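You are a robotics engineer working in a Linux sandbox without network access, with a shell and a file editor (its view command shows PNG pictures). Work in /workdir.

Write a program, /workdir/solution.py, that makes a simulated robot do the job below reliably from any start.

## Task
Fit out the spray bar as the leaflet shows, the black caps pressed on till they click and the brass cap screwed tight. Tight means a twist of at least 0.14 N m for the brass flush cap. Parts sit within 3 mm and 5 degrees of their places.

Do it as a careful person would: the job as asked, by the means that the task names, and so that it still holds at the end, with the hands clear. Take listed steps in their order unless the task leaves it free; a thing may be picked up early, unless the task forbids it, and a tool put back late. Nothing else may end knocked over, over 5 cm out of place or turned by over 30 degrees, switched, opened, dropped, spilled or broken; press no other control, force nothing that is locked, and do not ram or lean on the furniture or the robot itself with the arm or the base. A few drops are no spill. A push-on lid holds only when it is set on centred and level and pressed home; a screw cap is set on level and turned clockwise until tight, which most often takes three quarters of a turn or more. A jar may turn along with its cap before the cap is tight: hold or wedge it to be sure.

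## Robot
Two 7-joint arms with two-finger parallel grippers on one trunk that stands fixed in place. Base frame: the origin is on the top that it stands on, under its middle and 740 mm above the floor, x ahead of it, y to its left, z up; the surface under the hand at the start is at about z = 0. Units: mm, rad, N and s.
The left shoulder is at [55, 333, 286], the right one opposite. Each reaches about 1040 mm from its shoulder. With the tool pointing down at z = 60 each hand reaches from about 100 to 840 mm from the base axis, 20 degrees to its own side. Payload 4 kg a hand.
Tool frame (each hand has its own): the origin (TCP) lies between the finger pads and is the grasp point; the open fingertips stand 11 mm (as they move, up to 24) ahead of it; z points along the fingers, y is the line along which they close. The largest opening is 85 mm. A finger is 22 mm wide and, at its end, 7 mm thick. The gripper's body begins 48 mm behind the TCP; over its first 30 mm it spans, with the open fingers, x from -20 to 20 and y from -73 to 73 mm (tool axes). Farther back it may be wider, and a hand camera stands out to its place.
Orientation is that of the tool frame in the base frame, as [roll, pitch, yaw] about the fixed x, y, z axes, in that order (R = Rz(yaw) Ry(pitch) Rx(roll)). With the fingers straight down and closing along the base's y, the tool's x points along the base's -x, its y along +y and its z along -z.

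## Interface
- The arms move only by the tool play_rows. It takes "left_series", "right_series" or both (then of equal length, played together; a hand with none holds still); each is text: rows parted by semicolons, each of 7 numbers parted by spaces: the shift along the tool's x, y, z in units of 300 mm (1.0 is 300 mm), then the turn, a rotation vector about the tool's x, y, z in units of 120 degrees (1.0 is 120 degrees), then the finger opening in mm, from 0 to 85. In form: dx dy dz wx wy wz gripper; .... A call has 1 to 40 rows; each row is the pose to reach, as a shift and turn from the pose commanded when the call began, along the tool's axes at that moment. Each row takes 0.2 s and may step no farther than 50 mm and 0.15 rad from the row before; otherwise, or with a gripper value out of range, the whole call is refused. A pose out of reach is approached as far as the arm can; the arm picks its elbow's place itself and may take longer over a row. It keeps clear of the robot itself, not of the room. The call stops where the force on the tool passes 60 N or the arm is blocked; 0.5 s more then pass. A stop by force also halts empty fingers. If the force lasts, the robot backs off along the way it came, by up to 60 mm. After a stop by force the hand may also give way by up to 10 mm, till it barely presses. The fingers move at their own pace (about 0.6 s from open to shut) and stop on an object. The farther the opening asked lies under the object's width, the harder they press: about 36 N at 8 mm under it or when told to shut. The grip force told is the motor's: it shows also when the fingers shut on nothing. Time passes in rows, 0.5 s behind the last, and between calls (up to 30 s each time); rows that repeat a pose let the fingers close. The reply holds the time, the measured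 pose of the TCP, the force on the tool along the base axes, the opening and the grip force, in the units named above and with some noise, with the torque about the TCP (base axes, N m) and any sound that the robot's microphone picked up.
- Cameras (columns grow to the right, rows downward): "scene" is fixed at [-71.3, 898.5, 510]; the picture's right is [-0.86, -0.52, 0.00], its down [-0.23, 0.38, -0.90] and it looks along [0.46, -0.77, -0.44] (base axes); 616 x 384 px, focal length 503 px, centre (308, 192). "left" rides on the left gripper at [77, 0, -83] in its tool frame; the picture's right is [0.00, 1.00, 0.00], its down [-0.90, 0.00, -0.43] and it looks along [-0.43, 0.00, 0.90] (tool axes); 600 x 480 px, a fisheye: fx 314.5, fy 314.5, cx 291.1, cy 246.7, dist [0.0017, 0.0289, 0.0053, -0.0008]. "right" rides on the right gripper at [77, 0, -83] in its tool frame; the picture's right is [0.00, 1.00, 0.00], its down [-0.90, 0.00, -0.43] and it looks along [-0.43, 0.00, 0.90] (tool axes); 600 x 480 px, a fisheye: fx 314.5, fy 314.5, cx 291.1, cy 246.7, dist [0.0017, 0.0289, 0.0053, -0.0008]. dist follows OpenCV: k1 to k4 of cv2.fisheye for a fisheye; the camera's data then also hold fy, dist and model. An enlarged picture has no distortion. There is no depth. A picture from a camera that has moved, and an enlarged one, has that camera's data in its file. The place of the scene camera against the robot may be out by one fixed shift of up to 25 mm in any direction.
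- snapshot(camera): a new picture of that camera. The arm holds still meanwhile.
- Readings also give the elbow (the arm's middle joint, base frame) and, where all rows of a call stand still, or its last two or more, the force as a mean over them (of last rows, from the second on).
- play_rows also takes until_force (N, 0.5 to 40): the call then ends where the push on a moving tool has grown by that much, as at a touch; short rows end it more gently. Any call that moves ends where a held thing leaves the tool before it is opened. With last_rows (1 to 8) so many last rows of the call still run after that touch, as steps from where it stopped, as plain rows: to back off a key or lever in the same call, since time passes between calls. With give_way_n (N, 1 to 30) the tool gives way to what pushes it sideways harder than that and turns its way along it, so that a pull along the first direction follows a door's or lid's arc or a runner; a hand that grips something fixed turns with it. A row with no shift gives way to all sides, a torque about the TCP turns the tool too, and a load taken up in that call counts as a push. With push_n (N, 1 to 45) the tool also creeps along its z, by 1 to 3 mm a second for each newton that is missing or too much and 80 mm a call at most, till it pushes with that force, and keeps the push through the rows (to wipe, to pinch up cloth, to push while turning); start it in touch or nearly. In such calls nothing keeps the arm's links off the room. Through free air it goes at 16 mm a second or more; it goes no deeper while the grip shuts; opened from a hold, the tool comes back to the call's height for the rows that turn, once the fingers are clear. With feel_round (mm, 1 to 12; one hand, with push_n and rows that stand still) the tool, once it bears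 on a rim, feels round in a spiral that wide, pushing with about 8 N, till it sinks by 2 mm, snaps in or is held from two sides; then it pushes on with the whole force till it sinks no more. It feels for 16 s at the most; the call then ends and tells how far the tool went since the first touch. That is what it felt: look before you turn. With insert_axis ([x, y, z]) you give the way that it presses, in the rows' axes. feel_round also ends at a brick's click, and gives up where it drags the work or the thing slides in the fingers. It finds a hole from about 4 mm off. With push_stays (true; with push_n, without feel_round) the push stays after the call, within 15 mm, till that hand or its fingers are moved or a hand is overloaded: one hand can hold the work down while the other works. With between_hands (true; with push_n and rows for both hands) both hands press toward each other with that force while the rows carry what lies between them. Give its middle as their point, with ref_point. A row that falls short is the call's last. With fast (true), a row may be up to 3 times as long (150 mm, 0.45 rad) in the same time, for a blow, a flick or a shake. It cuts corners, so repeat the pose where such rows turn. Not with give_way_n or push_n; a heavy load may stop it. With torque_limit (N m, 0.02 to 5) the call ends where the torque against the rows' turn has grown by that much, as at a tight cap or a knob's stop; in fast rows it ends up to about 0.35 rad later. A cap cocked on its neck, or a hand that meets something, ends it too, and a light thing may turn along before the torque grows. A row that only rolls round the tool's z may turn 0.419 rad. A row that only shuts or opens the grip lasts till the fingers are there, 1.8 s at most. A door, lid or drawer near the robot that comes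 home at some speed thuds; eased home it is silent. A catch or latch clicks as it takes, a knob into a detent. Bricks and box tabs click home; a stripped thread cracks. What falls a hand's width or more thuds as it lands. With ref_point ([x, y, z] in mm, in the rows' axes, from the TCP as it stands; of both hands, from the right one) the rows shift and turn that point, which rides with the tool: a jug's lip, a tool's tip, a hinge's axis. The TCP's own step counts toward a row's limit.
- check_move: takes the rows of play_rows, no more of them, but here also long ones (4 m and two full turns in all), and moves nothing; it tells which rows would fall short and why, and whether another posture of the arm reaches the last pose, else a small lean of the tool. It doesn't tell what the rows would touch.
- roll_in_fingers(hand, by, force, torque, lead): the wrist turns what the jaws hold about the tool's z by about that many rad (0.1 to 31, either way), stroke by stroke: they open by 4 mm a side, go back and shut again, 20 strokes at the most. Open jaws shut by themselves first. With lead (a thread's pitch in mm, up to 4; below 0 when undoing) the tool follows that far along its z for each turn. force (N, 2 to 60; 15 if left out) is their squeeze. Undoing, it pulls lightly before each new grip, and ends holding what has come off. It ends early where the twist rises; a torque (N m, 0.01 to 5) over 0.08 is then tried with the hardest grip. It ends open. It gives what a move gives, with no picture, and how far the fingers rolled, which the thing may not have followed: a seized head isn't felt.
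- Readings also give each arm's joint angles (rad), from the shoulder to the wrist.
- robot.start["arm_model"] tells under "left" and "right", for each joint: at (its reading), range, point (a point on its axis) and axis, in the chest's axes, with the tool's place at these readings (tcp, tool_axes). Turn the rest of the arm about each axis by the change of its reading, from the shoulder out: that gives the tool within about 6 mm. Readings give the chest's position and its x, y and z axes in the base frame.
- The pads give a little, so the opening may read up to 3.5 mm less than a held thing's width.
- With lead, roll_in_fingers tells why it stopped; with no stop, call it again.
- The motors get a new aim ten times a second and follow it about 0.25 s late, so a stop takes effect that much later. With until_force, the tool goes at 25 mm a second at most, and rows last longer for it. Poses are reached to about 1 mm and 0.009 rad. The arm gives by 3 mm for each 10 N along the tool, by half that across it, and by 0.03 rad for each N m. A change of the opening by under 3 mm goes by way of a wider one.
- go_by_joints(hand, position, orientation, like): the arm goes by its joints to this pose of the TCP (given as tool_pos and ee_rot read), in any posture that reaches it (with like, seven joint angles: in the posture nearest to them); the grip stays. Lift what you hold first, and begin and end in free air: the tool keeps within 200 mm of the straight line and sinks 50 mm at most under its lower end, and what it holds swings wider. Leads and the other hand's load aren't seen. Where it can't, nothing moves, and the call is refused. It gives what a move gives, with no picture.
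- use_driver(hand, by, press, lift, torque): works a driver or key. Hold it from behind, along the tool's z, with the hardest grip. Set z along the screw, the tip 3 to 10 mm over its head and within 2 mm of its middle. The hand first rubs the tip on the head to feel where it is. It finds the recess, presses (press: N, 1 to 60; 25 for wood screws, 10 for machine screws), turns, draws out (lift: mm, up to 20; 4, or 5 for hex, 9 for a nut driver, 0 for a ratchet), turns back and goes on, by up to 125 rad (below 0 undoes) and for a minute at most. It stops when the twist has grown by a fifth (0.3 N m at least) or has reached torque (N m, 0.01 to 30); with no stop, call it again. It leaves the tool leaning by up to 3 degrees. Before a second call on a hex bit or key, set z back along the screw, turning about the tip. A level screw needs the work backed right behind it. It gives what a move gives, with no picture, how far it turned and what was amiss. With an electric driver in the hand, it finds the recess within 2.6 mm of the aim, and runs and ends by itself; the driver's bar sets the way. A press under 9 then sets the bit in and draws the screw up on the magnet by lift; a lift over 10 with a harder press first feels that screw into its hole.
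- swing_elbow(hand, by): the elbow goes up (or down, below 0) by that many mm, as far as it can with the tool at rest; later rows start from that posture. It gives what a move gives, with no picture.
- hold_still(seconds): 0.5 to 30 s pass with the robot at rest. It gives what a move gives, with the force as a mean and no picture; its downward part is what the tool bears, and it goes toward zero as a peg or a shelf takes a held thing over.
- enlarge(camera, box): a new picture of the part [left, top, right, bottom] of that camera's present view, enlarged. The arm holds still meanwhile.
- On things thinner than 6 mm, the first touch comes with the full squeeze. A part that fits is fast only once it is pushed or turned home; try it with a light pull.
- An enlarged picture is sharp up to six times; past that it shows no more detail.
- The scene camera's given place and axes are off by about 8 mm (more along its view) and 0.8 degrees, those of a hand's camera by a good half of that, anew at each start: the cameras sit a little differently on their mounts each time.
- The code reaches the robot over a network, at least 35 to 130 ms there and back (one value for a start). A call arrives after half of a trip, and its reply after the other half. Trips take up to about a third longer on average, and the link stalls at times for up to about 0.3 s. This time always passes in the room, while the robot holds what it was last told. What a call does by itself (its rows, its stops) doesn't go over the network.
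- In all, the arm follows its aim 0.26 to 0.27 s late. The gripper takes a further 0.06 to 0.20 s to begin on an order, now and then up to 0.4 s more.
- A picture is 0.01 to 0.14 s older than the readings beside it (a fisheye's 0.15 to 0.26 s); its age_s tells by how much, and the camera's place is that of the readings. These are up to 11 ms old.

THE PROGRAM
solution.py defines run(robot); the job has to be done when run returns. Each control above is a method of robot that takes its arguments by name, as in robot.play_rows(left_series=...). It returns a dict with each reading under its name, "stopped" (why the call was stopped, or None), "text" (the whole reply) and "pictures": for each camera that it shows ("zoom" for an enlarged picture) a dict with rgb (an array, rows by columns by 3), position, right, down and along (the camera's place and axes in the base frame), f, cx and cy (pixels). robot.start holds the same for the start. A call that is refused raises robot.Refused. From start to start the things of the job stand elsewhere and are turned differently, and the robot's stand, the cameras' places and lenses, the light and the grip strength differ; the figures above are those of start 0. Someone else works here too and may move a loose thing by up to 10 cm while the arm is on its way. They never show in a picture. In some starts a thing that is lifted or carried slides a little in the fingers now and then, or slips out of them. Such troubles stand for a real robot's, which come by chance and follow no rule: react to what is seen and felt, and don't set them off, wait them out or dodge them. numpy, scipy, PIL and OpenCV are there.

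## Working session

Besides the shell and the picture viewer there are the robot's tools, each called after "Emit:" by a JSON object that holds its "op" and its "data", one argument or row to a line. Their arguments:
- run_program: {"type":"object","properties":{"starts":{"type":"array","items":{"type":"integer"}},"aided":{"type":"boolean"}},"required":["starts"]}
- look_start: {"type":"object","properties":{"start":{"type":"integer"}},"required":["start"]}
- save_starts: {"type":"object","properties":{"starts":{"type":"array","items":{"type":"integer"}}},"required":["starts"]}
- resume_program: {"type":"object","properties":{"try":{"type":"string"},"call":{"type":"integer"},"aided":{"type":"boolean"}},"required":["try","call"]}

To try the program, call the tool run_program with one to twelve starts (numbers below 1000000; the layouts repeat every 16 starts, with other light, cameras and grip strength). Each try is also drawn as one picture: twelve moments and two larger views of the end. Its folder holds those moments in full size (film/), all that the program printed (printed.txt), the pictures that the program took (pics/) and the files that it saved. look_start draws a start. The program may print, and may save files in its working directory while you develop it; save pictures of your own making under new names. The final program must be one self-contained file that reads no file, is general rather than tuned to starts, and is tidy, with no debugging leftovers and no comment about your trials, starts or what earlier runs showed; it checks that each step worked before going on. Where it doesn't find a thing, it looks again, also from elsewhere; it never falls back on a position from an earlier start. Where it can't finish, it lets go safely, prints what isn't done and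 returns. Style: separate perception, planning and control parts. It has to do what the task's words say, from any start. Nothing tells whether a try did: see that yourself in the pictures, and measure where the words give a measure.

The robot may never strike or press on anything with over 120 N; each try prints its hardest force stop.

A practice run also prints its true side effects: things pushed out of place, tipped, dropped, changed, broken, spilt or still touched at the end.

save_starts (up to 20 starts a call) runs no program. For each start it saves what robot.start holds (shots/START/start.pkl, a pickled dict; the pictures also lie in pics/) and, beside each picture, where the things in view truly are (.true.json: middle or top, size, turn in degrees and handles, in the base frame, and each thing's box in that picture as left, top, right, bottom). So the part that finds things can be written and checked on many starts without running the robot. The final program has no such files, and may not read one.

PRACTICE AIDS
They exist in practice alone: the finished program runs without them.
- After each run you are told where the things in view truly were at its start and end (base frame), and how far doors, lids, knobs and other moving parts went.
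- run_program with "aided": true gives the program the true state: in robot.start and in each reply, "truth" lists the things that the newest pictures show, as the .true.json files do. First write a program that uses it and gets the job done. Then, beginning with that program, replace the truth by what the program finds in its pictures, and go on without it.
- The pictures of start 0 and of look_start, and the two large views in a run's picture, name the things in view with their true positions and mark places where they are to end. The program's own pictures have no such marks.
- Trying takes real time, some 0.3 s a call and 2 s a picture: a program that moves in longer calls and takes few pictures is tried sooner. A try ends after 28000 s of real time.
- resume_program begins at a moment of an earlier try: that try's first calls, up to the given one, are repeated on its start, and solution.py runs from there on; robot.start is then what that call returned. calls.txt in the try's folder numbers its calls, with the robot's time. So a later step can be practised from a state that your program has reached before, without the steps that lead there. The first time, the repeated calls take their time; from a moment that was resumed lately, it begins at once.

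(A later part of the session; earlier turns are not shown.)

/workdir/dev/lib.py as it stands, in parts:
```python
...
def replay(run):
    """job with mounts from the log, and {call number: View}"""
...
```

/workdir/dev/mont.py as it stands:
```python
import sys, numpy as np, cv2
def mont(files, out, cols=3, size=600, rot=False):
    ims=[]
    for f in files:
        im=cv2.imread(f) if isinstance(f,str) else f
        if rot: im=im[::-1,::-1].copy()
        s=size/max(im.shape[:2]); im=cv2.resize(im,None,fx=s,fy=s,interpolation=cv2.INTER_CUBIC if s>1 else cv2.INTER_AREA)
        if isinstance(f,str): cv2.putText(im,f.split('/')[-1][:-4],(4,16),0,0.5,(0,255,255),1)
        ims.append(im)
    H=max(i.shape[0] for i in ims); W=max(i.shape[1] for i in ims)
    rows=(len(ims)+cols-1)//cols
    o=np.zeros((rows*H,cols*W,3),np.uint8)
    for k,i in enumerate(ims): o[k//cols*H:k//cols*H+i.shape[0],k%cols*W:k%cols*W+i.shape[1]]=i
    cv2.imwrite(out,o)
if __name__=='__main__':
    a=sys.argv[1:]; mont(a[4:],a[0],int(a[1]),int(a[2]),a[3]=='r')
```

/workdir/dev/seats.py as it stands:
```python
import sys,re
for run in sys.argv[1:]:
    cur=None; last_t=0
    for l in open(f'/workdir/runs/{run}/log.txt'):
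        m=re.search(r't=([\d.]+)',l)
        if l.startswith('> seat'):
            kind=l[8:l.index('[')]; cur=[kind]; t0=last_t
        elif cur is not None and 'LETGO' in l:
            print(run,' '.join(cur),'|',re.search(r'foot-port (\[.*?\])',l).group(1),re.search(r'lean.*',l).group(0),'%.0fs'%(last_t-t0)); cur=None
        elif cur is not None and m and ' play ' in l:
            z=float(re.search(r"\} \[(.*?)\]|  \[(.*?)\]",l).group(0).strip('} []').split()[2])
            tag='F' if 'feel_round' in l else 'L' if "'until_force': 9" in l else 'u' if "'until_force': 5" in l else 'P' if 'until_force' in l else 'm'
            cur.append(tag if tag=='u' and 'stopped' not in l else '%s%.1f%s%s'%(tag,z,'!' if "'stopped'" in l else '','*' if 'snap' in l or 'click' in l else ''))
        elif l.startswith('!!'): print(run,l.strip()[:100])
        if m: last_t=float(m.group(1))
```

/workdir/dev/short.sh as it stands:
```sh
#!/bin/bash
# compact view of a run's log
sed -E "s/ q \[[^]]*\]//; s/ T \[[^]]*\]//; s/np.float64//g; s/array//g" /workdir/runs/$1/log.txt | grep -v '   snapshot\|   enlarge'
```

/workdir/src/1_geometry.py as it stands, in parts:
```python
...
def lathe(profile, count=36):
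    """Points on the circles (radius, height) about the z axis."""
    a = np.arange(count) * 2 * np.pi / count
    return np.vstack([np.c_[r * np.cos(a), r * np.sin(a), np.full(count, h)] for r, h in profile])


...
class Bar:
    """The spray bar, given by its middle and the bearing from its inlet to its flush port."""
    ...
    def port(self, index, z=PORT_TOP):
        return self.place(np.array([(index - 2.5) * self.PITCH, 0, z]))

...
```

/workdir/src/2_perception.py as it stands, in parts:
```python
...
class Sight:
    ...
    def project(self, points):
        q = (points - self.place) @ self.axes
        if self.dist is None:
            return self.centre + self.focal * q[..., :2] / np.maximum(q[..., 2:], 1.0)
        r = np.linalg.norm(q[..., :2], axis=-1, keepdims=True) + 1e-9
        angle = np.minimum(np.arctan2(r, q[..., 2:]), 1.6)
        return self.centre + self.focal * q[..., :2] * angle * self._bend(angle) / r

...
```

Emit:
{"op": "run_program", "data": {
  "starts": [1,12]
}}

```text
start 1: the program ran to its end; ended at 613 s after 481 calls; force stops 0; side effects: none; picture: runs/012_start1/film.png
truly, at the start (base frame, mm): nozzle strainer middle [134.0, 269.0, 15.0], turned -98.0 degrees; red nozzle tip middle [313.0, -265.0, 13.0], turned 115.0 degrees; nozzle strainer middle [176.0, 272.0, 15.0], turned 36.0 degrees; blue nozzle tip middle [435.0, -68.0, 13.0], turned -116.0 degrees; nozzle strainer middle [345.0, 346.0, 15.0], turned -131.0 degrees; yellow nozzle tip middle [196.0, 96.0, 13.0], turned -77.0 degrees; nozzle strainer middle [368.0, 236.0, 9.0], turned 96.0 degrees; blue nozzle tip middle [323.0, -97.0, 13.0], turned -17.0 degrees; nozzle strainer middle [364.0, 115.0, 15.0], turned 177.0 degrees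; red nozzle tip middle [351.0, -40.0, 13.0], turned -9.0 degrees; quick cap middle [574.0, 509.0, 13.0], turned -170.0 degrees; quick cap middle [126.0, 29.0, 13.0], turned -105.0 degrees; quick cap middle [304.0, 511.0, 13.0], turned -24.0 degrees; quick cap middle [371.0, 44.0, 13.0], turned 105.0 degrees; quick cap middle [522.0, -290.0, 13.0], turned 126.0 degrees; brass flush cap middle [121.0, -223.0, 11.0], turned -2.0 degrees
truly, at the end (base frame, mm): red nozzle tip middle [264.0, 195.0, 79.0], turned -50.0 degrees; blue nozzle tip middle [265.0, 150.0, 79.0], turned -100.0 degrees; yellow nozzle tip middle [265.0, 102.0, 79.0], turned -13.0 degrees; blue nozzle tip middle [265.0, 56.0, 79.0], turned -11.0 degrees; red nozzle tip middle [265.0, 12.0, 79.0], turned -8.0 degrees; quick cap middle [265.0, 195.0, 67.0], turned -167.0 degrees; quick cap middle [265.0, 57.0, 67.0], turned 37.0 degrees; quick cap middle [265.0, 149.0, 67.0], turned -21.0 degrees; quick cap middle [265.0, 11.0, 67.0], turned 89.0 degrees; quick cap middle [265.0, 103.0, 67.0], turned 127.0 degrees; brass flush cap middle [265.0, -35.0, 65.0], turned 28.0 degrees; strainer holder middle [405.0, 312.0, 12.0], turned -87.0 degrees; nozzle holder middle [385.0, -220.0, 8.0], turned -90.0 degrees
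The spray bar is fitted out; the brass cap took a twist of 0.21 N m.
sim 613 s, real 786 s, cpu 59 s, calls 481

start 12: the program ran to its end; ended at 411 s after 297 calls; force stops 0; side effects: pressed on wally- with the arm or base; picture: runs/012_start12/film.png
truly, at the start (base frame, mm): nozzle strainer middle [84.0, -67.0, 15.0], turned -97.0 degrees; red nozzle tip middle [519.0, -354.0, 13.0], turned -165.0 degrees; nozzle strainer middle [197.0, -145.0, 15.0], turned 49.0 degrees; blue nozzle tip middle [274.0, -388.0, 13.0], turned -146.0 degrees; nozzle strainer middle [270.0, -241.0, 15.0], turned 112.0 degrees; yellow nozzle tip middle [422.0, -149.0, 13.0], turned -118.0 degrees; nozzle strainer middle [358.0, -216.0, 15.0], turned -77.0 degrees; blue nozzle tip middle [595.0, -523.0, 13.0], turned -59.0 degrees; nozzle strainer middle [190.0, -36.0, 15.0], turned 109.0 degrees; red nozzle tip middle [718.0, -248.0, 13.0], turned -121.0 degrees; quick cap middle [329.0, -7.0, 13.0], turned -114.0 degrees; quick cap middle [452.0, -208.0, 13.0], turned -151.0 degrees; quick cap middle [401.0, -493.0, 13.0], turned -55.0 degrees; quick cap middle [293.0, -323.0, 13.0], turned 3.0 degrees; brass flush cap middle [301.0, -424.0, 11.0], turned -70.0 degrees; leaflet middle [524.0, 5.0, 133.0], turned -44.0 degrees
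truly, at the end (base frame, mm): nozzle strainer middle [291.0, -199.0, 59.0], turned -96.0 degrees; red nozzle tip middle [519.0, -354.0, 13.0], turned -165.0 degrees; nozzle strainer middle [362.0, -94.0, 9.0], turned -143.0 degrees; blue nozzle tip middle [274.0, -388.0, 13.0], turned -146.0 degrees; nozzle strainer middle [324.0, -232.0, 59.0], turned -163.0 degrees; yellow nozzle tip middle [422.0, -149.0, 13.0], turned -118.0 degrees; nozzle strainer middle [357.0, -265.0, 59.0], turned 13.0 degrees; blue nozzle tip middle [595.0, -523.0, 13.0], turned -59.0 degrees; nozzle strainer middle [259.0, -167.0, 59.0], turned -91.0 degrees; red nozzle tip middle [718.0, -248.0, 13.0], turned -121.0 degrees; quick cap middle [329.0, -7.0, 13.0], turned -114.0 degrees; quick cap middle [-28.0, -158.0, 13.0], turned 107.0 degrees; quick cap middle [452.0, -208.0, 13.0], turned -151.0 degrees; quick cap middle [401.0, -493.0, 13.0], turned -55.0 degrees; quick cap middle [293.0, -323.0, 13.0], turned 3.0 degrees; brass flush cap middle [301.0, -424.0, 11.0], turned -70.0 degrees
 now the measured one
While recovering: the left hand did not get there: stopped in row 2 (left hand): the arm was blocked (upper arm on something outside); the commanded pose is now the measured one
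Trying again: the left hand did not get there: stopped in row 2 (left hand): the arm was blocked (upper arm on something outside); the commanded pose is now the measured one
While recovering: the left hand did not get there: stopped in row 2 (left hand): the arm was blocked (upper arm on something outside); the commanded pose is now the measured one
Trying again: the left hand did not get there: stopped in row 2 (left hand): the arm was blocked (upper arm on something outside); the commanded pose is now the measured one
While recovering: the left hand did not get there: stopped in row 2 (left hand): the arm was blocked (upper arm on something outside); the commanded pose is now the measured one
Trying again: the left hand did not get there: stopped in row 2 (left hand): the arm was blocked (upper arm on something outside); the commanded pose is now the measured one
While recovering: the left hand did not get there: stopped in row 2 (left hand): the arm was blocked (upper arm on something outside); the commanded pose is now the measured one
Trying again: the left hand did not get there: stopped in row 2 (left hand): the arm was blocked (upper arm on something outside); the commanded pose is now the measured one
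While recovering: the left hand did not get there: stopped in row 2 (left hand): the arm was blocked (upper arm on something outside); the commanded pose is now the measured one
Trying again: the left hand did not get there: stopped in row 2 (left hand): the arm was blocked (upper arm on something outside); the commanded pose is now the measured one
While recovering: the left hand did not get there: stopped in row 2 (left hand): the arm was blocked (upper arm on something outside); the commanded pose is now the measured one
Stopping: too many attempts failed.
While withdrawing: the left hand did not get there: stopped in row 2 (left hand): the arm was blocked (upper arm on something outside); the commanded pose is now the measured one
Not done: strainer on port 1, red tip on port 1, blue tip on port 2, yellow tip on port 3, blue tip on port 4, red tip on port 5, black cap on port 1, black cap on port 2, black cap on port 3, black cap on port 4, black cap on port 5, brass cap on port 6, tightening the brass cap.
sim 411 s, real 525 s, cpu 44 s, calls 297
```

```bash
cd /workdir; python3 dev/seats.py 012_start1 | cut -c1-150; dev/short.sh 012_start1 | awk '/> screw/{f=1} f' | grep torque_limit | tail -4 | cut -c1-200; grep -n "blocked" runs/012_start12/log.txt | head -2 | cut -c1-100; grep "find_leaflet\|far_edge\|survey\|calibrate" runs/012_start12/log.txt | cut -c1-400 | head
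```

```text
012_start1 strainer u u L88.2! | [ 0.4 -0.5 45. ] lean 0 5s
012_start1 strainer u L103.0! F83.2! | [ 0.4 -0.1 43.2] lean -50 6s
012_start1 strainer u u u L86.9 | [ 0.5 -0.4 44.2] lean -30 5s
012_start1 strainer u u u L89.1 | [ 0.  -0.4 43.9] lean -20 6s
012_start1 strainer u u L88.2 | [ 0.4 -0.7 44.6] lean 0 5s
012_start1 yellow tip u u L101.9! | [ 0.6 -0.7 66.2] lean 0 4s
012_start1 red tip u u u L101.0 | [-0.1 -0.  66. ] lean 0 4s
012_start1 blue tip u u u L102.4 | [-0.1  1.4 66.5] lean 0 5s
012_start1 blue tip u L101.9! | [ 0.8  0.6 66.2] lean 0 3s
012_start1 red tip u u L103.0 | [ 0.  -0.7 67.1] lean -10 4s
012_start1 black cap u u u L86.3 P82.4* | [-0.1 -0.4 51.4] lean 0 7s
012_start1 black cap u L86.6 P84.9* | [ 0.2  1.5 53.9] lean 0 6s
012_start1 black cap u u L84.0 P81.6* | [-0.3  1.3 52.5] lean 0 7s
012_start1 black cap u u u L85.5 P81.4* | [ 0.2 -0.3 51.1] lean 0 8s
012_start1 black cap u u L85.5 P82.5* | [ 0.5 -0.8 52.7] lean 0 7s
012_start1 brass cap u L89.3 | [-1.1  0.7 58.7] lean -10 3s
012_start1 !! The spray bar is fitted out; the brass cap took a twist of 0.21 N m.
460   t=571.2 play l 8 {'torque_limit': 0.08} [264.4 -35.5  83.1] [41.6  0.1 -0.1] F [-4.2, -1.5, 0.0] w 26.4 14.7 
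464   t=578.7 play l 8 {'torque_limit': 0.08} [264.4 -35.4  83.8] [41.4  0.3  0. ] F [-4.8, -3.2, 0.7] w 26.3 14.1 
468   t=585.6 play l 8 {'torque_limit': 0.08} [264.5 -34.2  82.9] [115.1  -0.3  -0.2] F [-1.4, 1.1, 0.2] w 26.4 14.6 {'stopped': 'row 5 : the torque grew by the a'}
473   t=599.5 play l 39 {'torque_limit': (0.26)} [265.  -34.6  84. ] [101.9  -0.2   0.2] F [-1.2, -0.1, 0.7] w 26.5 25.0 {'stopped': 'row 36: the torque grew by the a'}
250:214   t=357.8 play l 10  [336.8  19.4 314. ] [116.3   7.7  -1. ] F [0.1, -0.4, 0.0] T [0.0, 0.0,
251:!! While recovering: the left hand did not get there: stopped in row 7 (left hand): the arm was 
      find_leaflet [465.   -52.5   -0.71] 0.6s
      find_far_edge [596.04  99.91  -0.79] 0.4s
      find_leaflet [455.5  -58.    -0.75] 0.7s
      find_far_edge [601.95 100.77  -0.76] 0.5s
      calibrate (array([ 3.26, -5.03, 14.53, -0.65, -0.85, -5.04]), Bar[ 307.58 -214.97] 2.3545, np.float64(0.29)) 2.4s
      calibrate (array([-2.86,  1.01, -3.  ,  2.68, -3.17, -1.12]), Bar[ 307.17 -215.78] 2.3624, np.float64(0.63)) 2.4s
      find_leaflet [458.5  -64.    -0.76] 0.7s
      find_far_edge [605.85  89.81  -0.78] 0.5s
< survey ([[-426.0, -9.0], [134.0, 557.0], [510.0, -935.0], [1069.0, -369.0]], [('black cap', -254, 136), ('black cap', -192, 195), ('black cap', -169, 220), ('black cap', -36, -157), ('black cap', 291, -325), ('black cap', 328, -7), ('black cap', 402, -493), ('black cap', 453, -208), ('blue tip', 275, -388), ('blue tip', 594, -522), ('brass cap', 191, -115), ('brass cap', 302, -423), ('red tip', 
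```

View /workdir/runs/012_start12/film.png

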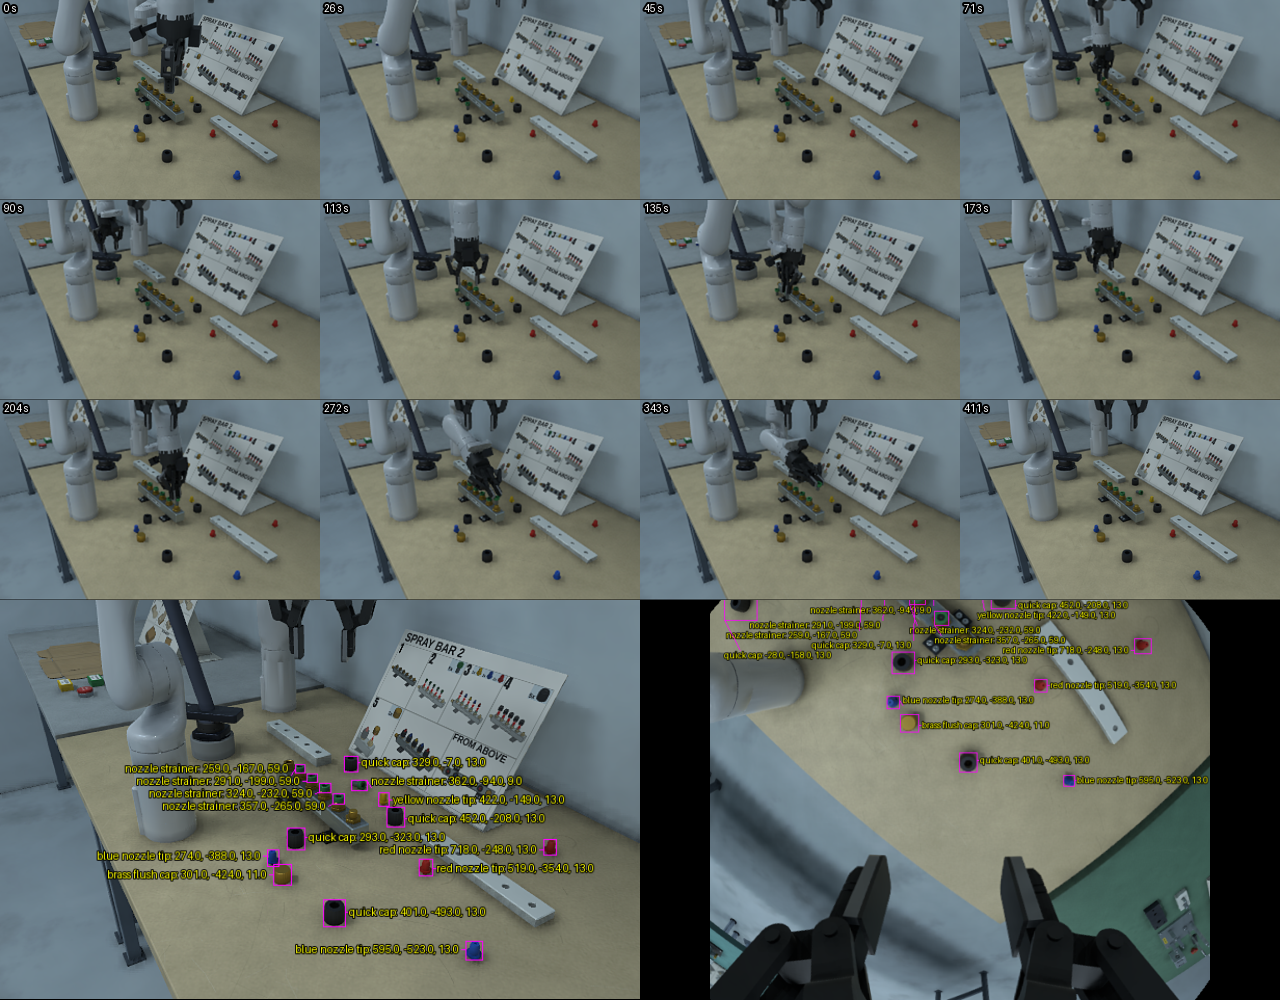

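```bash
cd /workdir; sed -E "s/ T \[[^]]*\]//; s/np.float64//g; s/array//g; s/ F \[[^]]*\]//" runs/012_start12/log.txt | grep -v '   snapshot\|   enlarge' | sed -n '1,14p;120,225p' | cut -c1-250
```

```text
      find_leaflet [465.   -52.5   -0.71] 0.6s
      find_far_edge [596.04  99.91  -0.79] 0.4s
1   t=7.0 play r 25  [ 391.9 -479.3  380.3] [160.8  -0.1  -0. ] w 85.3 0.1 q [-0.2  0.1  0.3  1.5 -0.   1.5  0.1] 
2   t=10.6 play r 15  [ 368.2 -444.1  381.5] [-90.2  -0.1   0.2] w 85.3 0.0 q [-0.2  0.   0.2  1.6 -0.   1.5  1.9] 
3   t=13.9 play l 14  [312.3 118.5 378.2] [90.1  0.  -0.1] w 85.1 0.0 q [ 0.9  0.   0.2  1.6 -0.   1.5  0.9] 
5   t=15.4 play l 4  [380.7  19.8 341. ] [90.  -0.1  0. ] w 85.1 0.1 q [ 0.9  0.3  0.2  1.4 -0.1  1.5  0.9] 
8   t=17.0 play l 4  [312.1 117.  379.1] [90.   0.  -0.1] w 85.1 0.1 q [ 0.9  0.   0.2  1.6 -0.   1.5  0.9] 
10   t=18.3 play r 3  [ 382.2 -501.2  338.1] [-89.9   0.   -0. ] w 85.3 0.0 q [-0.3  0.1  0.2  1.6 -0.   1.4  2.1] 
13   t=20.6 play r 7  [ 377.6 -258.5  341.1] [-89.8  -0.1  -0. ] w 85.3 0.0 q [ 0.1  0.  -0.1  1.7  0.   1.4  1.3] 
16   t=22.8 play r 7  [382.1 -22.1 344.2] [-89.9  -0.2   0. ] w 85.3 0.0 q [ 0.5  0.3 -0.3  1.3  0.1  1.5  0.7] 
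      find_leaflet [455.5  -58.    -0.75] 0.7s
      find_far_edge [601.95 100.77  -0.76] 0.5s
      find_bar Bar[ 303.  -213.5] 2.3522 1.3s
19   t=28.1 play r 8  [ 276.3 -263.1  253.3] [-115.6    0.2    0.1] w 85.3 0.0 q [ 0.2 -0.1 -0.1  2.2 -0.   1.1  0.9] 
136   t=171.4 play r 3  [ 352.9 -261.   136.1] [-45.    0.4   0.3] w 28.4 0.0 q [-0.6  0.5 -1.1  2.2  0.6  0.8  1.5] 
      fit_on_port Fit(part=strainer[ 356.3 -263.8   42.9][ 0.01 -0.01  1.  ], quality=0.8078431487083435) 0.1s
> examine (strainer[ 195.3 -146.9    0. ][0. 0. 1.], 'right')
139   t=173.1 play r 4  [ 246.  -199.1  155.7] [-44.9  -0.1  -0. ] w 50.3 0.1 q [-0.5  0.3 -1.3  2.4  0.4  0.8  1.3] 
      locate Fit(part=strainer[ 197.1 -143.7   -0. ][ 0. -0.  1.], quality=0.9625194072723389) 0.2s
143   t=185.6 play r 9  [ 369.9 -439.3  380.5] [-90.1   0.   -0. ] w 50.3 0.1 q [-1.5  0.4 -1.7  1.6  0.4  1.6  1.4] 
144   t=190.7 go_b r 1  [ 370.3 -443.4  380.4] [-89.9  -0.1   0.1] w 50.3 0.0 q [-0.5  0.  -0.1  1.6  0.   1.5  1.9] 
< plan ('left', Grasp(hand='left', pose=[ 190.9 -149.9   45.4][ 45. -10.   0.], held=strainer[-0.7  0.  46.3][-0.17  0.   -0.98], width=19.5, opening=33.5), Placing(pose=[ 381.4 -292.3   89.7][330. -10.   0.], port=0)) 8.3s
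146   t=193.6 play l 11  [ 193.4 -147.    80.3] [ 45.3 -10.4   0.2] w 33.3 0.0 q [1.4 0.8 0.  1.5 0.1 1.  0.9] 
      locate Fit(part=strainer[ 197.1 -145.    -0. ][ 0. -0.  1.], quality=0.9347661137580872) 0.2s
148   t=196.2 play l 8 {'until_force': 5} [ 190.5 -152.5   45.9] [45.1 -9.7 -0.1] w 33.1 0.1 q [1.4 0.8 0.  1.5 0.2 0.9 0.9] 
149   t=197.2 play l 1  [ 190.5 -152.5   45.9] [45.  -9.7 -0.1] w 19.4 28.3 q [1.4 0.8 0.  1.5 0.2 0.9 0.9] 
      fit_held_part q 0.85 shift [-0.23 -0.38  1.27] tilt [-0.01  0.01  0.  ] 0.1s
      gauge_held_part excess 1.7 0.1s
151   t=198.4 play l 2  [ 190.3 -153.6   91.4] [45.1 -9.7 -0.1] w 19.4 27.4 q [1.4 0.7 0.  1.5 0.1 1.  0.9] 
153   t=202.4 play l 16  [ 380.3 -293.   117.4] [-29.7  -9.7   0.1] w 19.4 28.4 q [ 1.   1.  -0.3  0.8  0.4  1.2  2.4] 
      fit_held_part q 0.88 shift [-0.31 -0.36  0.93] tilt [-0.02  0.01  0.  ] 0.1s
> seat (strainer[-2.  -0.  47.2][-0.17  0.   -0.99], Placing(pose=[ 380.4 -291.7   90.5][330. -10.   0.], port=0), ([ 388.99, -296.6 ,   63.4 ]), ([-0.32, -0.17,  0.17]))
155   t=203.6 play l 2 {'until_force': 5} [ 381.1 -290.5  114.3] [-29.6  -9.8  -0. ] w 19.4 27.7 q [ 1.   1.  -0.3  0.9  0.4  1.2  2.4] 
156   t=204.4 play l 1 {'until_force': 5} [ 381.1 -291.6  112.6] [-29.6  -9.9   0.1] w 19.4 28.1 q [ 1.   1.  -0.3  0.9  0.4  1.2  2.4] 
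157   t=206.1 play l 10 {'until_force': 9} [ 381.6 -291.5  112.5] [-29.6  -9.5  -0.3] w 19.4 27.6 q [ 1.   1.  -0.3  0.8  0.4  1.2  2.4] {'stopped': 'row 6 : the force on the tool ch'}
158   t=223.3 play l 2 {'push_n': 9, 'feel_round': 3, 'insert_axis': [0.1652, 0.0055, 0.9862]} [ 381.3 -288.4  110.5] [-28.7  -9.7  -0.7] w 19.2 27.4 q [ 1.   1.  -0.3  0.9  0.4  1.1  2.3] {'the left tool went since the first touch': [0.0, 2.5, -1.9]
159   t=225.1 play l 9 {'until_force': 9} [ 384.5 -290.1  108.7] [-29.6 -10.3  -0.8] w 18.7 27.9 q [ 1.   1.  -0.3  0.9  0.4  1.1  2.4] {'stopped': 'row 6 : the force on the tool ch'}
160   t=242.3 play l 2 {'push_n': 9, 'feel_round': 3, 'insert_axis': [0.179, 0.0134, 0.9838]} [ 385.7 -287.7  107.7] [-28.8 -10.7  -1.5] w 18.7 27.9 q [ 1.   1.  -0.3  0.9  0.4  1.1  2.3] {'the left tool went since the first touch': [1.0, 2.5, -0.9]}
161   t=243.5 play l 3  [ 386.8 -286.1  111.3] [-29.4 -10.2  -0.8] w 18.7 28.0 q [ 1.   1.  -0.3  0.9  0.4  1.1  2.3] 
!! Trying again: the left hand did not get there: out of reach
162   t=245.7 play l 8 {'until_force': 15} [ 385.9 -286.8  150.9] [-29.4 -10.2  -0.9] w 18.7 27.9 q [ 1.   1.  -0.3  0.8  0.4  1.2  2.4] 
> put_down 
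164   t=247.6 play l 6  [353.5 -88.5  95.1] [-0.1 -9.8 -0.2] w 18.7 28.2 q [ 0.9  0.7 -0.2  1.7  0.4  0.7  1.8] 
165   t=250.8 play l 13 {'until_force': 4} [346.4 -89.4  46. ] [ 0.1 -9.7  0.2] w 18.7 27.8 q [ 1.   0.7 -0.1  1.7  0.4  0.6  1.7] 
  LETGO left strainer 4 foot-port [97.9 77.9 -0. ] yaw 0 lean -10
166   t=251.8 play l 1  [346.5 -89.5  46.1] [ 0.1 -9.7  0.2] w 31.4 0.1 q [ 1.   0.7 -0.1  1.7  0.4  0.6  1.7] 
167   t=253.0 play l 3  [347.3 -88.6 107.2] [ 0.1 -9.7  0.1] w 31.4 0.0 q [ 0.9  0.6 -0.2  1.7  0.4  0.8  1.8] 
168   t=254.0 play l 1  [347.4 -88.7 107.1] [ 0.1 -9.7  0.1] w 37.2 0.1 q [ 0.9  0.6 -0.2  1.7  0.4  0.8  1.8] 
169   t=255.0 play l 2  [347.3 -89.4 149.5] [ 0.2 -9.7  0.1] w 37.2 0.0 q [ 0.9  0.6 -0.2  1.6  0.3  0.9  1.8] 
170   t=256.4 play l 4  [346.5 -89.5 230.4] [ 0.1 -9.7 -0. ] w 37.2 0.1 q [ 0.9  0.5 -0.2  1.5  0.3  1.1  1.9] 
> examine (strainer[326.8 -85.8   0. ][0. 0. 1.], 'left')
173   t=258.3 play l 4  [399.5 -85.7 151.9] [ 0.  -0.1  0.3] w 49.9 0.0 q [ 0.7  0.7 -0.2  1.4  0.2  1.1  2.1] 
      locate Fit(part=strainer[354.  -89.3   6.2][-0.98  0.11  0.19], quality=0.8335728645324707) 0.2s
< plan ('left', Grasp(hand='left', pose=[316.2 -85.   28.7][354. -20.   0.], held=strainer[-28.    0.   34.2][ 0.86  0.   -0.51], width=19.5, opening=33.5), Placing(pose=[ 378.4 -286.1   85.9][135.  59.   0.], port=0)) 0.2s
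177   t=261.2 play l 4  [317.3 -87.   62.8] [ -6.4 -19.7   0. ] w 33.2 0.1 q [1.2 0.7 0.  1.9 0.6 0.5 1.5] 
      locate Fit(part=strainer[353.5 -89.5   6.2][-0.98  0.12  0.19], quality=0.9031873941421509) 0.2s
179   t=263.8 play l 8 {'until_force': 5} [315.9 -84.1  29.1] [ -7.  -20.2   0.1] w 33.2 0.1 q [1.3 0.7 0.1 1.9 0.7 0.4 1.4] 
180   t=264.9 play l 1  [315.9 -84.1  29.1] [ -7.  -20.2   0.1] w 19.2 27.9 q [1.3 0.7 0.1 1.9 0.7 0.4 1.4] 
      fit_held_part q 0.79 shift [-0.55 -0.2   1.55] tilt [-0.01  0.   -0.02] 0.1s
      gauge_held_part excess 2.0 0.1s
182   t=266.2 play l 2  [315.6 -82.7  73.4] [ -6.9 -20.1   0.1] w 19.2 27.9 q [1.2 0.6 0.  1.9 0.6 0.5 1.5] 
184   t=272.0 play l 25  [ 376.7 -286.   113.7] [135.5  58.9   0.3] w 19.2 27.6 q [ 1.1  0.9 -0.2  1.9 -0.8 -0.8  0.5] 
      fit_held_part q 0.85 shift [-0.93 -0.4   1.19] tilt [-0.01  0.   -0.01] 0.1s
> seat (strainer[-27.8  -0.   34.8][ 0.86  0.   -0.52], Placing(pose=[ 377.9 -285.7   86. ][135.  59.   0.], port=0), ([ 388.99, -296.6 ,   63.4 ]), ([-1.05, -0.12, -0.39]))
186   t=273.2 play l 2 {'until_force': 5} [ 379.7 -285.5  111.2] [136.   58.9   0.3] w 19.2 27.6 q [ 1.1  0.9 -0.2  1.8 -0.8 -0.8  0.5] 
187   t=274.0 play l 1 {'until_force': 5} [ 379.3 -286.1  110.2] [134.9  59.4  -0.3] w 19.2 27.8 q [ 1.1  0.9 -0.2  1.9 -0.7 -0.8  0.5] 
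188   t=274.8 play l 1 {'until_force': 5} [ 379.7 -286.2  110.2] [135.3  59.2   0.2] w 19.2 28.1 q [ 1.1  0.9 -0.2  1.9 -0.7 -0.8  0.5] 
189   t=276.4 play l 10 {'until_force': 9} [ 380.2 -284.7  110.2] [135.7  58.9  -0. ] w 19.2 28.0 q [ 1.1  0.9 -0.2  1.8 -0.8 -0.8  0.5] {'stopped': 'row 5 : the force on the tool ch'}
190   t=293.7 play l 2 {'push_n': 9, 'feel_round': 3, 'insert_axis': [-0.8563, 0.0003, 0.5165]} [ 382.7 -282.2  109.7] [135.2  58.6   0.4] w 18.5 27.8 q [ 1.1  0.9 -0.2  1.9 -0.7 -0.8  0.4] {'the left tool went since the first touch': [2.6, 2.4, -0.6
191   t=295.5 play l 10 {'until_force': 9} [ 384.8 -283.1  108.8] [136.2  59.7   0.6] w 19.3 28.0 q [ 1.1  0.9 -0.2  1.9 -0.7 -0.8  0.4] {'stopped': 'row 6 : the force on the tool ch'}
192   t=303.2 play l 2 {'push_n': 9, 'feel_round': 3, 'insert_axis': [-0.8634, -0.0053, 0.5045]} [ 391.6 -280.9   95.1] [134.6  60.5  -0.9] w 18.7 27.4 q [ 1.1  0.9 -0.2  1.9 -0.7 -0.8  0.4] {'stopped': 'row 2 : it sank and bears again,', 'the left t
193   t=304.6 play l 4  [ 392.5 -281.4  115.3] [134.7  60.5  -0.7] w 18.7 27.3 q [ 1.1  0.9 -0.2  1.9 -0.7 -0.8  0.4] 
      fit_held_part q 0.84 shift [-2.2  -0.01 -2.42] tilt [ 0.07 -0.01  0.14] 0.1s
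195   t=306.2 play l 4 {'until_force': 5} [ 376.8 -283.8  105.6] [135.2  68.3  -0.1] w 18.7 27.0 q [ 1.2  1.  -0.2  1.9 -0.6 -1.1  0.3] 
196   t=307.9 play l 10 {'until_force': 9} [ 375.7 -284.1  105.3] [136.2  68.5   1. ] w 18.7 27.9 q [ 1.2  1.  -0.2  1.9 -0.6 -1.1  0.3] {'stopped': 'row 6 : the force on the tool ch'}
197   t=325.1 play l 2 {'push_n': 9, 'feel_round': 3, 'insert_axis': [-0.9306, -0.0064, 0.366]} [ 378.6 -281.1  105.1] [136.1  68.8   0.9] w 18.7 27.8 q [ 1.2  1.  -0.2  1.9 -0.6 -1.1  0.3] {'the left tool went since the first touch': [2.4, 2.7, -0.3
198   t=326.9 play l 10 {'until_force': 9} [ 381.3 -282.2  104. ] [136.8  69.8   1.5] w 18.7 28.2 q [ 1.2  1.  -0.2  1.9 -0.6 -1.1  0.2] {'stopped': 'row 6 : the force on the tool ch'}
199   t=337.4 play l 2 {'push_n': 9, 'feel_round': 3, 'insert_axis': [-0.9384, -0.0088, 0.3454]} [ 378.5 -275.3   88.4] [136.6  68.2   1.1] w 18.7 27.8 q [ 1.2  1.  -0.2  1.9 -0.6 -1.1  0.2] {'stopped': 'row 2 : it sank and bears again,', 'the left t
200   t=338.8 play l 4  [ 378.3 -276.1  111.9] [136.7  68.2   1.2] w 18.7 27.9 q [ 1.2  1.  -0.2  1.9 -0.6 -1.   0.3] 
      fit_held_part q 0.84 shift [  0.59  -0.05 -11.63] tilt [ 0.07 -0.    0.45] 0.1s
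202   t=340.4 play l 5 {'until_force': 5} [ 379.2 -277.9  103.8] [137.1  78.    1.6] w 18.7 27.8 q [ 1.2  1.1 -0.1  1.9 -0.5 -1.3  0.1] {'stopped': 'row 4 : the force on the tool ch'}
203 play_rows REFUSED row 1 steps farther than a row can; nothing moved
!! Trying again: a move was refused: row 1 steps farther than a row can; nothing moved
204   t=343.1 play l 10 {'until_force': 15} [ 380.  -277.3  149.5] [136.9  78.3   1.5] w 18.7 27.2 q [ 1.2  1.  -0.1  2.  -0.6 -1.3  0.2] 
> put_down 
206   t=346.5 play l 10  [363.8 -92.   83.8] [150.1  15.2  -0. ] w 18.7 28.3 q [ 0.7  0.7 -0.5  1.8 -2.3 -0.6  1.9] 
207   t=350.1 play l 14 {'until_force': 4} [369.2 -96.2  30.1] [150.   15.3   0. ] w 18.7 28.7 q [ 0.7  0.8 -0.4  1.8 -2.2 -0.5  1.8] {'stopped': 'row 14: the force on the tool ch'}
  LETGO left strainer 4 foot-port [91.8 81.7  5.9] yaw 150 lean 15
208   t=351.1 play l 1  [369.2 -96.1  30. ] [150.   15.3   0. ] w 32.1 0.1 q [ 0.7  0.8 -0.4  1.8 -2.2 -0.5  1.8] 
209   t=352.3 play l 3  [368.  -95.1  90.7] [150.   15.6  -0. ] w 32.1 0.1 q [ 0.7  0.7 -0.6  1.8 -2.3 -0.7  1.9] 
210   t=353.3 play l 1  [367.9 -95.   90.4] [150.   15.5  -0. ] w 37.8 0.0 q [ 0.7  0.7 -0.6  1.8 -2.3 -0.7  1.9] 
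211   t=354.5 play l 3  [369.6 -94.8 148.6] [150.   15.5  -0. ] w 37.8 0.1 q [ 0.6  0.6 -0.6  1.7 -2.4 -0.8  2.1] 
212   t=355.9 play l 4  [368.5 -95.  231. ] [150.1  15.5  -0. ] w 37.8 0.0 q [ 0.5  0.5 -0.7  1.6 -2.5 -1.   2.2] 
214   t=357.8 play l 10  [336.8  19.4 314. ] [116.3   7.7  -1. ] w 37.8 0.0 q [-0.1  0.5 -1.4  1.6 -2.6 -1.3  2.9] {'stopped': 'row 7 : the arm was blocked (upp', 'the left upper arm leant on something, up to 51 N': '', 'hardest press of base, trunk 
!! While recovering: the left hand did not get there: stopped in row 7 (left hand): the arm was blocked (upper arm on something outside); the commanded pose is now the measured one
216   t=358.8 play l 5  [333.9  20.  316.2] [115.6   7.6  -1.2] w 37.8 0.1 q [-0.1  0.5 -1.4  1.6 -2.6 -1.3  2.9] {'stopped': 'row 2 : the arm was blocked (upp', 'the left upper arm leant on something, up to 36 N': '', 'hardest press of base, trunk o
!! Trying again: the left hand did not get there: stopped in row 2 (left hand): the arm was blocked (upper arm on something outside); the commanded pose is now the measured one
217   t=359.8 play l 1  [335.2  20.6 316.4] [115.5   7.6  -1.4] w 44.1 0.0 q [-0.1  0.5 -1.4  1.6 -2.6 -1.3  2.9] {'the left upper arm leant on something, up to 13 N': '', 'hardest press of base, trunk or arm so far': '31 N', 'stops so far': 2}
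219   t=360.7 play l 5  [330.6  21.3 320.7] [114.    7.5  -1.8] w 44.1 0.1 q [-0.1  0.5 -1.5  1.6 -2.6 -1.3  2.9] {'stopped': 'row 2 : the arm was blocked (upp', 'the left upper arm leant on something, up to 50 N': '', 'hardest press of base, trunk o
!! While recovering: the left hand did not get there: stopped in row 2 (left hand): the arm was blocked (upper arm on something outside); the commanded pose is now the measured one
221   t=361.7 play l 5  [325.2  22.1 323.1] [112.7   7.3  -2.1] w 44.1 0.1 q [-0.1  0.5 -1.5  1.6 -2.6 -1.4  2.9] {'stopped': 'row 2 : the arm was blocked (upp', 'the left upper arm leant on something, up to 46 N': '', 'hardest press of base, trunk o
!! Trying again: the left hand did not get there: stopped in row 2 (left hand): the arm was blocked (upper arm on something outside); the commanded pose is now the measured one
222   t=362.6 play l 1  [326.1  22.6 323.6] [112.7   7.3  -2.2] w 50.0 0.1 q [-0.1  0.5 -1.5  1.6 -2.6 -1.4  2.9] {'the left upper arm leant on something, up to 12 N': '', 'hardest press of base, trunk or arm so far': '45 N', 'stops so far': 4}
224   t=364.4 play l 5  [320.5  23.1 328.7] [111.2   7.2  -2.6] w 50.0 0.0 q [-0.1  0.5 -1.5  1.6 -2.6 -1.4  2.9] {'stopped': 'row 2 : the arm was blocked (upp', 'the left upper arm leant on something, up to 52 N': '', 'hardest press of base, trunk o
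!! While recovering: the left hand did not get there: stopped in row 2 (left hand): the arm was blocked (upper arm on something outside); the commanded pose is now the measured one
226   t=365.4 play l 5  [319.4  33.5 334.7] [108.9   6.6  -3.2] w 50.0 0.1 q [-0.2  0.5 -1.5  1.6 -2.6 -1.4  3. ] {'stopped': 'row 2 : the arm was blocked (upp', 'the left upper arm leant on something, up to 42 N': '', 'hardest press of base, trunk o
!! Trying again: the left hand did not get there: stopped in row 2 (left hand): the arm was blocked (upper arm on something outside); the commanded pose is now the measured one
227   t=366.6 play l 1  [319.3  33.4 334.6] [108.9   6.6  -3.1] w 56.0 0.1 q [-0.2  0.5 -1.5  1.6 -2.6 -1.4  3. ] {'hardest press of base, trunk or arm so far': '47 N', 'stops so far': 6}
229   t=368.4 play l 4  [315.8  33.9 338.1] [107.3   6.5  -3.6] w 56.0 0.1 q [-0.2  0.4 -1.5  1.6 -2.6 -1.4  3. ] {'stopped': 'row 2 : the arm was blocked (upp', 'the left upper arm leant on something, up to 37 N': '', 'hardest press of base, trunk o
!! While recovering: the left hand did not get there: stopped in row 2 (left hand): the arm was blocked (upper arm on something outside); the commanded pose is now the measured one
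231   t=369.4 play l 4  [313.4  47.1 347. ] [104.2   5.3  -4. ] w 56.0 0.1 q [-0.2  0.5 -1.6  1.6 -2.6 -1.4  3.1] {'stopped': 'row 2 : the arm was blocked (upp', 'the left upper arm leant on something, up to 62 N': '', 'hardest press of base, trunk o
!! Trying again: the left hand did not get there: stopped in row 2 (left hand): the arm was blocked (upper arm on something outside); the commanded pose is now the measured one
232   t=370.4 play l 1  [313.4  47.1 346.8] [104.3   5.3  -4. ] w 62.1 0.1 q [-0.2  0.5 -1.6  1.6 -2.6 -1.4  3.1] {'hardest press of base, trunk or arm so far': '47 N', 'stops so far': 8}
234   t=372.2 play l 4  [300.9  41.8 352.6] [102.7   4.8  -5.3] w 62.1 0.1 q [-0.2  0.5 -1.6  1.6 -2.6 -1.5  3. ] {'stopped': 'row 2 : the arm was blocked (upp', 'the left upper arm leant on something, up to 47 N': '', 'hardest press of base, trunk o
!! While recovering: the left hand did not get there: stopped in row 2 (left hand): the arm was blocked (upper arm on something outside); the commanded pose is now the measured one
236   t=373.2 play l 3  [301.   48.1 358.1] [101.    4.   -5.3] w 62.1 0.1 q [-0.2  0.5 -1.6  1.6 -2.6 -1.5  3. ] {'stopped': 'row 2 : the arm was blocked (upp', 'the left upper arm leant on something, up to 47 N': '', 'hardest press of base, trunk o
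!! Trying again: the left hand did not get there: stopped in row 2 (left hand): the arm was blocked (upper arm on something outside); the commanded pose is now the measured one
237   t=374.2 play l 1  [301.8  48.2 357.6] [101.    4.   -5.5] w 67.9 0.0 q [-0.2  0.5 -1.6  1.6 -2.6 -1.5  3. ] {'the left upper arm leant on something, up to 11 N': '', 'hardest press of base, trunk or arm so far': '47 N', 'stops so far': 10}
239   t=375.1 play l 3  [299.   49.8 361.6] [99.9  3.8 -6.1] w 67.9 0.0 q [-0.2  0.5 -1.7  1.6 -2.6 -1.5  3.1] {'stopped': 'row 2 : the arm was blocked (upp', 'the left upper arm leant on something, up to 49 N': '', 'hardest press of base, trunk or a
!! While recovering: the left hand did not get there: stopped in row 2 (left hand): the arm was blocked (upper arm on something outside); the commanded pose is now the measured one
```

```bash
cd /workdir/dev; sed -E "s/ T \[[^]]*\]//; s/np.float64//g; s/array//g; s/ F \[[^]]*\]//" ../runs/012_start12/log.txt | sed -n '22,62p' | cut -c1-170; cat > /tmp/v.py <<'E'
import sys; sys.path.insert(0,'/workdir/dev')
from lib import *
job,V,log=replay('012_start12')
ims=[]
for n in (154,185,194):
    v=V[n]; im=cv2.convertScaleAbs(v.rgb[:,:,::-1].copy(),alpha=1.5)
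    for rim in Bar.PORT_RIMS:
        for p in v.project(lathe([rim],48)+job.scene.bars['left'].port(0)): cv2.circle(im,tuple(p.round().astype(int)),1,(255,0,255),-1)
    ims.append(im)
cv2.imwrite('/workdir/view/a.png',np.hstack(ims))
E
python3 /tmp/v.py
```

```text
25   t=34.1 play r 8  [ 331.3 -282.   135.1] [-155.1   -0.1    0.1] w 85.3 0.1 q [ 0.   0.2 -0.2  2.3  0.1  0.6  0.2] 
26     enlarge {'camera': 'right', 'box': [91, 0, 491, 400]}
28   t=35.7 play r 4  [ 247.5 -197.6  131.5] [-155.     0.     0.2] w 85.3 0.1 q [ 0.3  0.1 -0.3  2.4  0.1  0.6 -0.3] 
29     enlarge {'camera': 'right', 'box': [89, 2, 489, 402]}
31   t=39.3 play r 14  [ 287.1 -198.1  116.2] [-65.3   0.1  -0.2] w 85.3 0.2 q [ 0.   0.3 -0.6  2.3  0.3  0.6  1.1] 
32     enlarge {'camera': 'right', 'box': [91, 69, 491, 469]}
      orient_bar Bar[ 305.74 -213.15] 2.3522 0.2s
      calibrate (([ 3.26, -5.03, 14.53, -0.65, -0.85, -5.04]), Bar[ 307.58 -214.97] 2.3545, (0.29)) 2.4s
34   t=44.6 play r 10  [ 367.5 -446.6  380. ] [-90.3   0.3  -0.1] w 85.3 0.0 q [-0.6  0.  -0.3  1.6  0.   1.5  1.9] 
36   t=47.1 play l 8  [ 333.9 -162.1  255.5] [64.8  0.3  0. ] w 85.1 0.1 q [ 1.1  0.6  0.   1.1 -0.   1.4  1. ] 
37     enlarge {'camera': 'left', 'box': [114, 0, 467, 353]}
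39   t=49.5 play l 8  [ 344.6 -241.7  111.8] [115.2  11.9   0.1] w 85.1 0.0 q [ 1.2  0.8  0.2  1.3 -0.2  0.8  0.2] 
40     enlarge {'camera': 'left', 'box': [96, 68, 496, 468]}
42   t=52.0 play l 8  [ 380.8 -232.   124.3] [64.7 12.  -0.1] w 85.1 0.0 q [ 0.9  0.9 -0.1  1.1 -0.1  1.   1.1] 
43     enlarge {'camera': 'left', 'box': [89, 4, 489, 404]}
45   t=53.5 play l 4  [ 293.3 -159.4  134.4] [64.8  0.1  0. ] w 85.1 0.1 q [ 1.1  0.7  0.   1.4 -0.   1.   0.9] 
46     enlarge {'camera': 'left', 'box': [93, 0, 493, 400]}
48   t=57.2 play l 14  [ 289.7 -198.1  113.1] [-25.1   0.1  -0. ] w 85.1 0.0 q [ 1.   0.8 -0.4  1.3  0.3  1.1  2.2] 
49     enlarge {'camera': 'left', 'box': [91, 75, 491, 475]}
      calibrate (([-2.86,  1.01, -3.  ,  2.68, -3.17, -1.12]), Bar[ 307.17 -215.78] 2.3624, (0.63)) 2.4s
      find_leaflet [458.5  -64.    -0.76] 0.7s
      find_far_edge [605.85  89.81  -0.78] 0.5s
      find_racks [([ 600.  , -339.5 ,    2.34]), ([180.  ,  82.  ,   2.36])] 1.2s
< survey ([[-426.0, -9.0], [134.0, 557.0], [510.0, -935.0], [1069.0, -369.0]], [('black cap', -254, 136), ('black cap', -192, 195), ('black cap', -169, 220), ('black cap'
STATE 0 after call 49
> examine (strainer[190.5 -34.1   0. ][0. 0. 1.], 'left')
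51   t=65.6 play l 5  [252.  -64.4 154.8] [-25.   -0.1   0.1] w 50.7 0.0 q [ 0.8  0.5 -0.4  1.8  0.3  0.9  2.2] 
52     snapshot {'camera': 'left'}
53     enlarge {'camera': 'left', 'box': [239, 63, 350, 174]}
      locate Fit(part=strainer[189.7 -36.1   0. ][-0. -0.  1.], quality=0.9246042966842651) 0.2s
< plan ('left', Grasp(hand='left', pose=[189.7 -36.1  44.1][-25.   0.   0.], held=strainer[ 0.   0.  44.1][ 0.  0. -1.], width=19.5, opening=33.5), Placing(pose=[ 258.1 -
55   t=68.7 play l 4  [191.3 -33.1  80.4] [-25.   -0.1   0.1] w 33.3 0.0 q [ 1.   0.6 -0.4  2.   0.3  0.6  2. ] 
56     enlarge {'camera': 'left', 'box': [232, 195, 351, 313]}
      locate Fit(part=strainer[189.7 -36.   -0. ][-0. -0.  1.], quality=0.8824335932731628) 0.2s
57   t=71.4 play l 8 {'until_force': 5} [189.4 -35.6  42.3] [-25.1   0.    0.2] w 33.3 0.2 q [ 1.   0.6 -0.3  2.   0.4  0.5  2. ] 
58   t=72.4 play l 1  [189.5 -35.6  42.2] [-25.    0.    0.2] w 18.7 27.9 q [ 1.   0.6 -0.3  2.   0.4  0.5  2. ] 
59     enlarge {'camera': 'left', 'box': [234, 231, 362, 359]}
      fit_held_part q 0.91 shift [-0.41 -0.17  1.56] tilt [-0.02 -0.    0.  ] 0.1s
      gauge_held_part excess 1.9 0.1s
60   t=73.6 play l 2  [190.1 -35.6  88.6] [-25.    0.    0.1] w 18.7 27.9 q [ 0.9  0.5 -0.4  2.   0.3  0.7  2. ] 
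62   t=79.1 play l 24  [ 259.4 -167.4  114. ] [135.4  -0.1   0.2] w 18.7 27.3 q [ 1.4  0.7  0.4  1.5 -0.3  1.  -0.2] 
```

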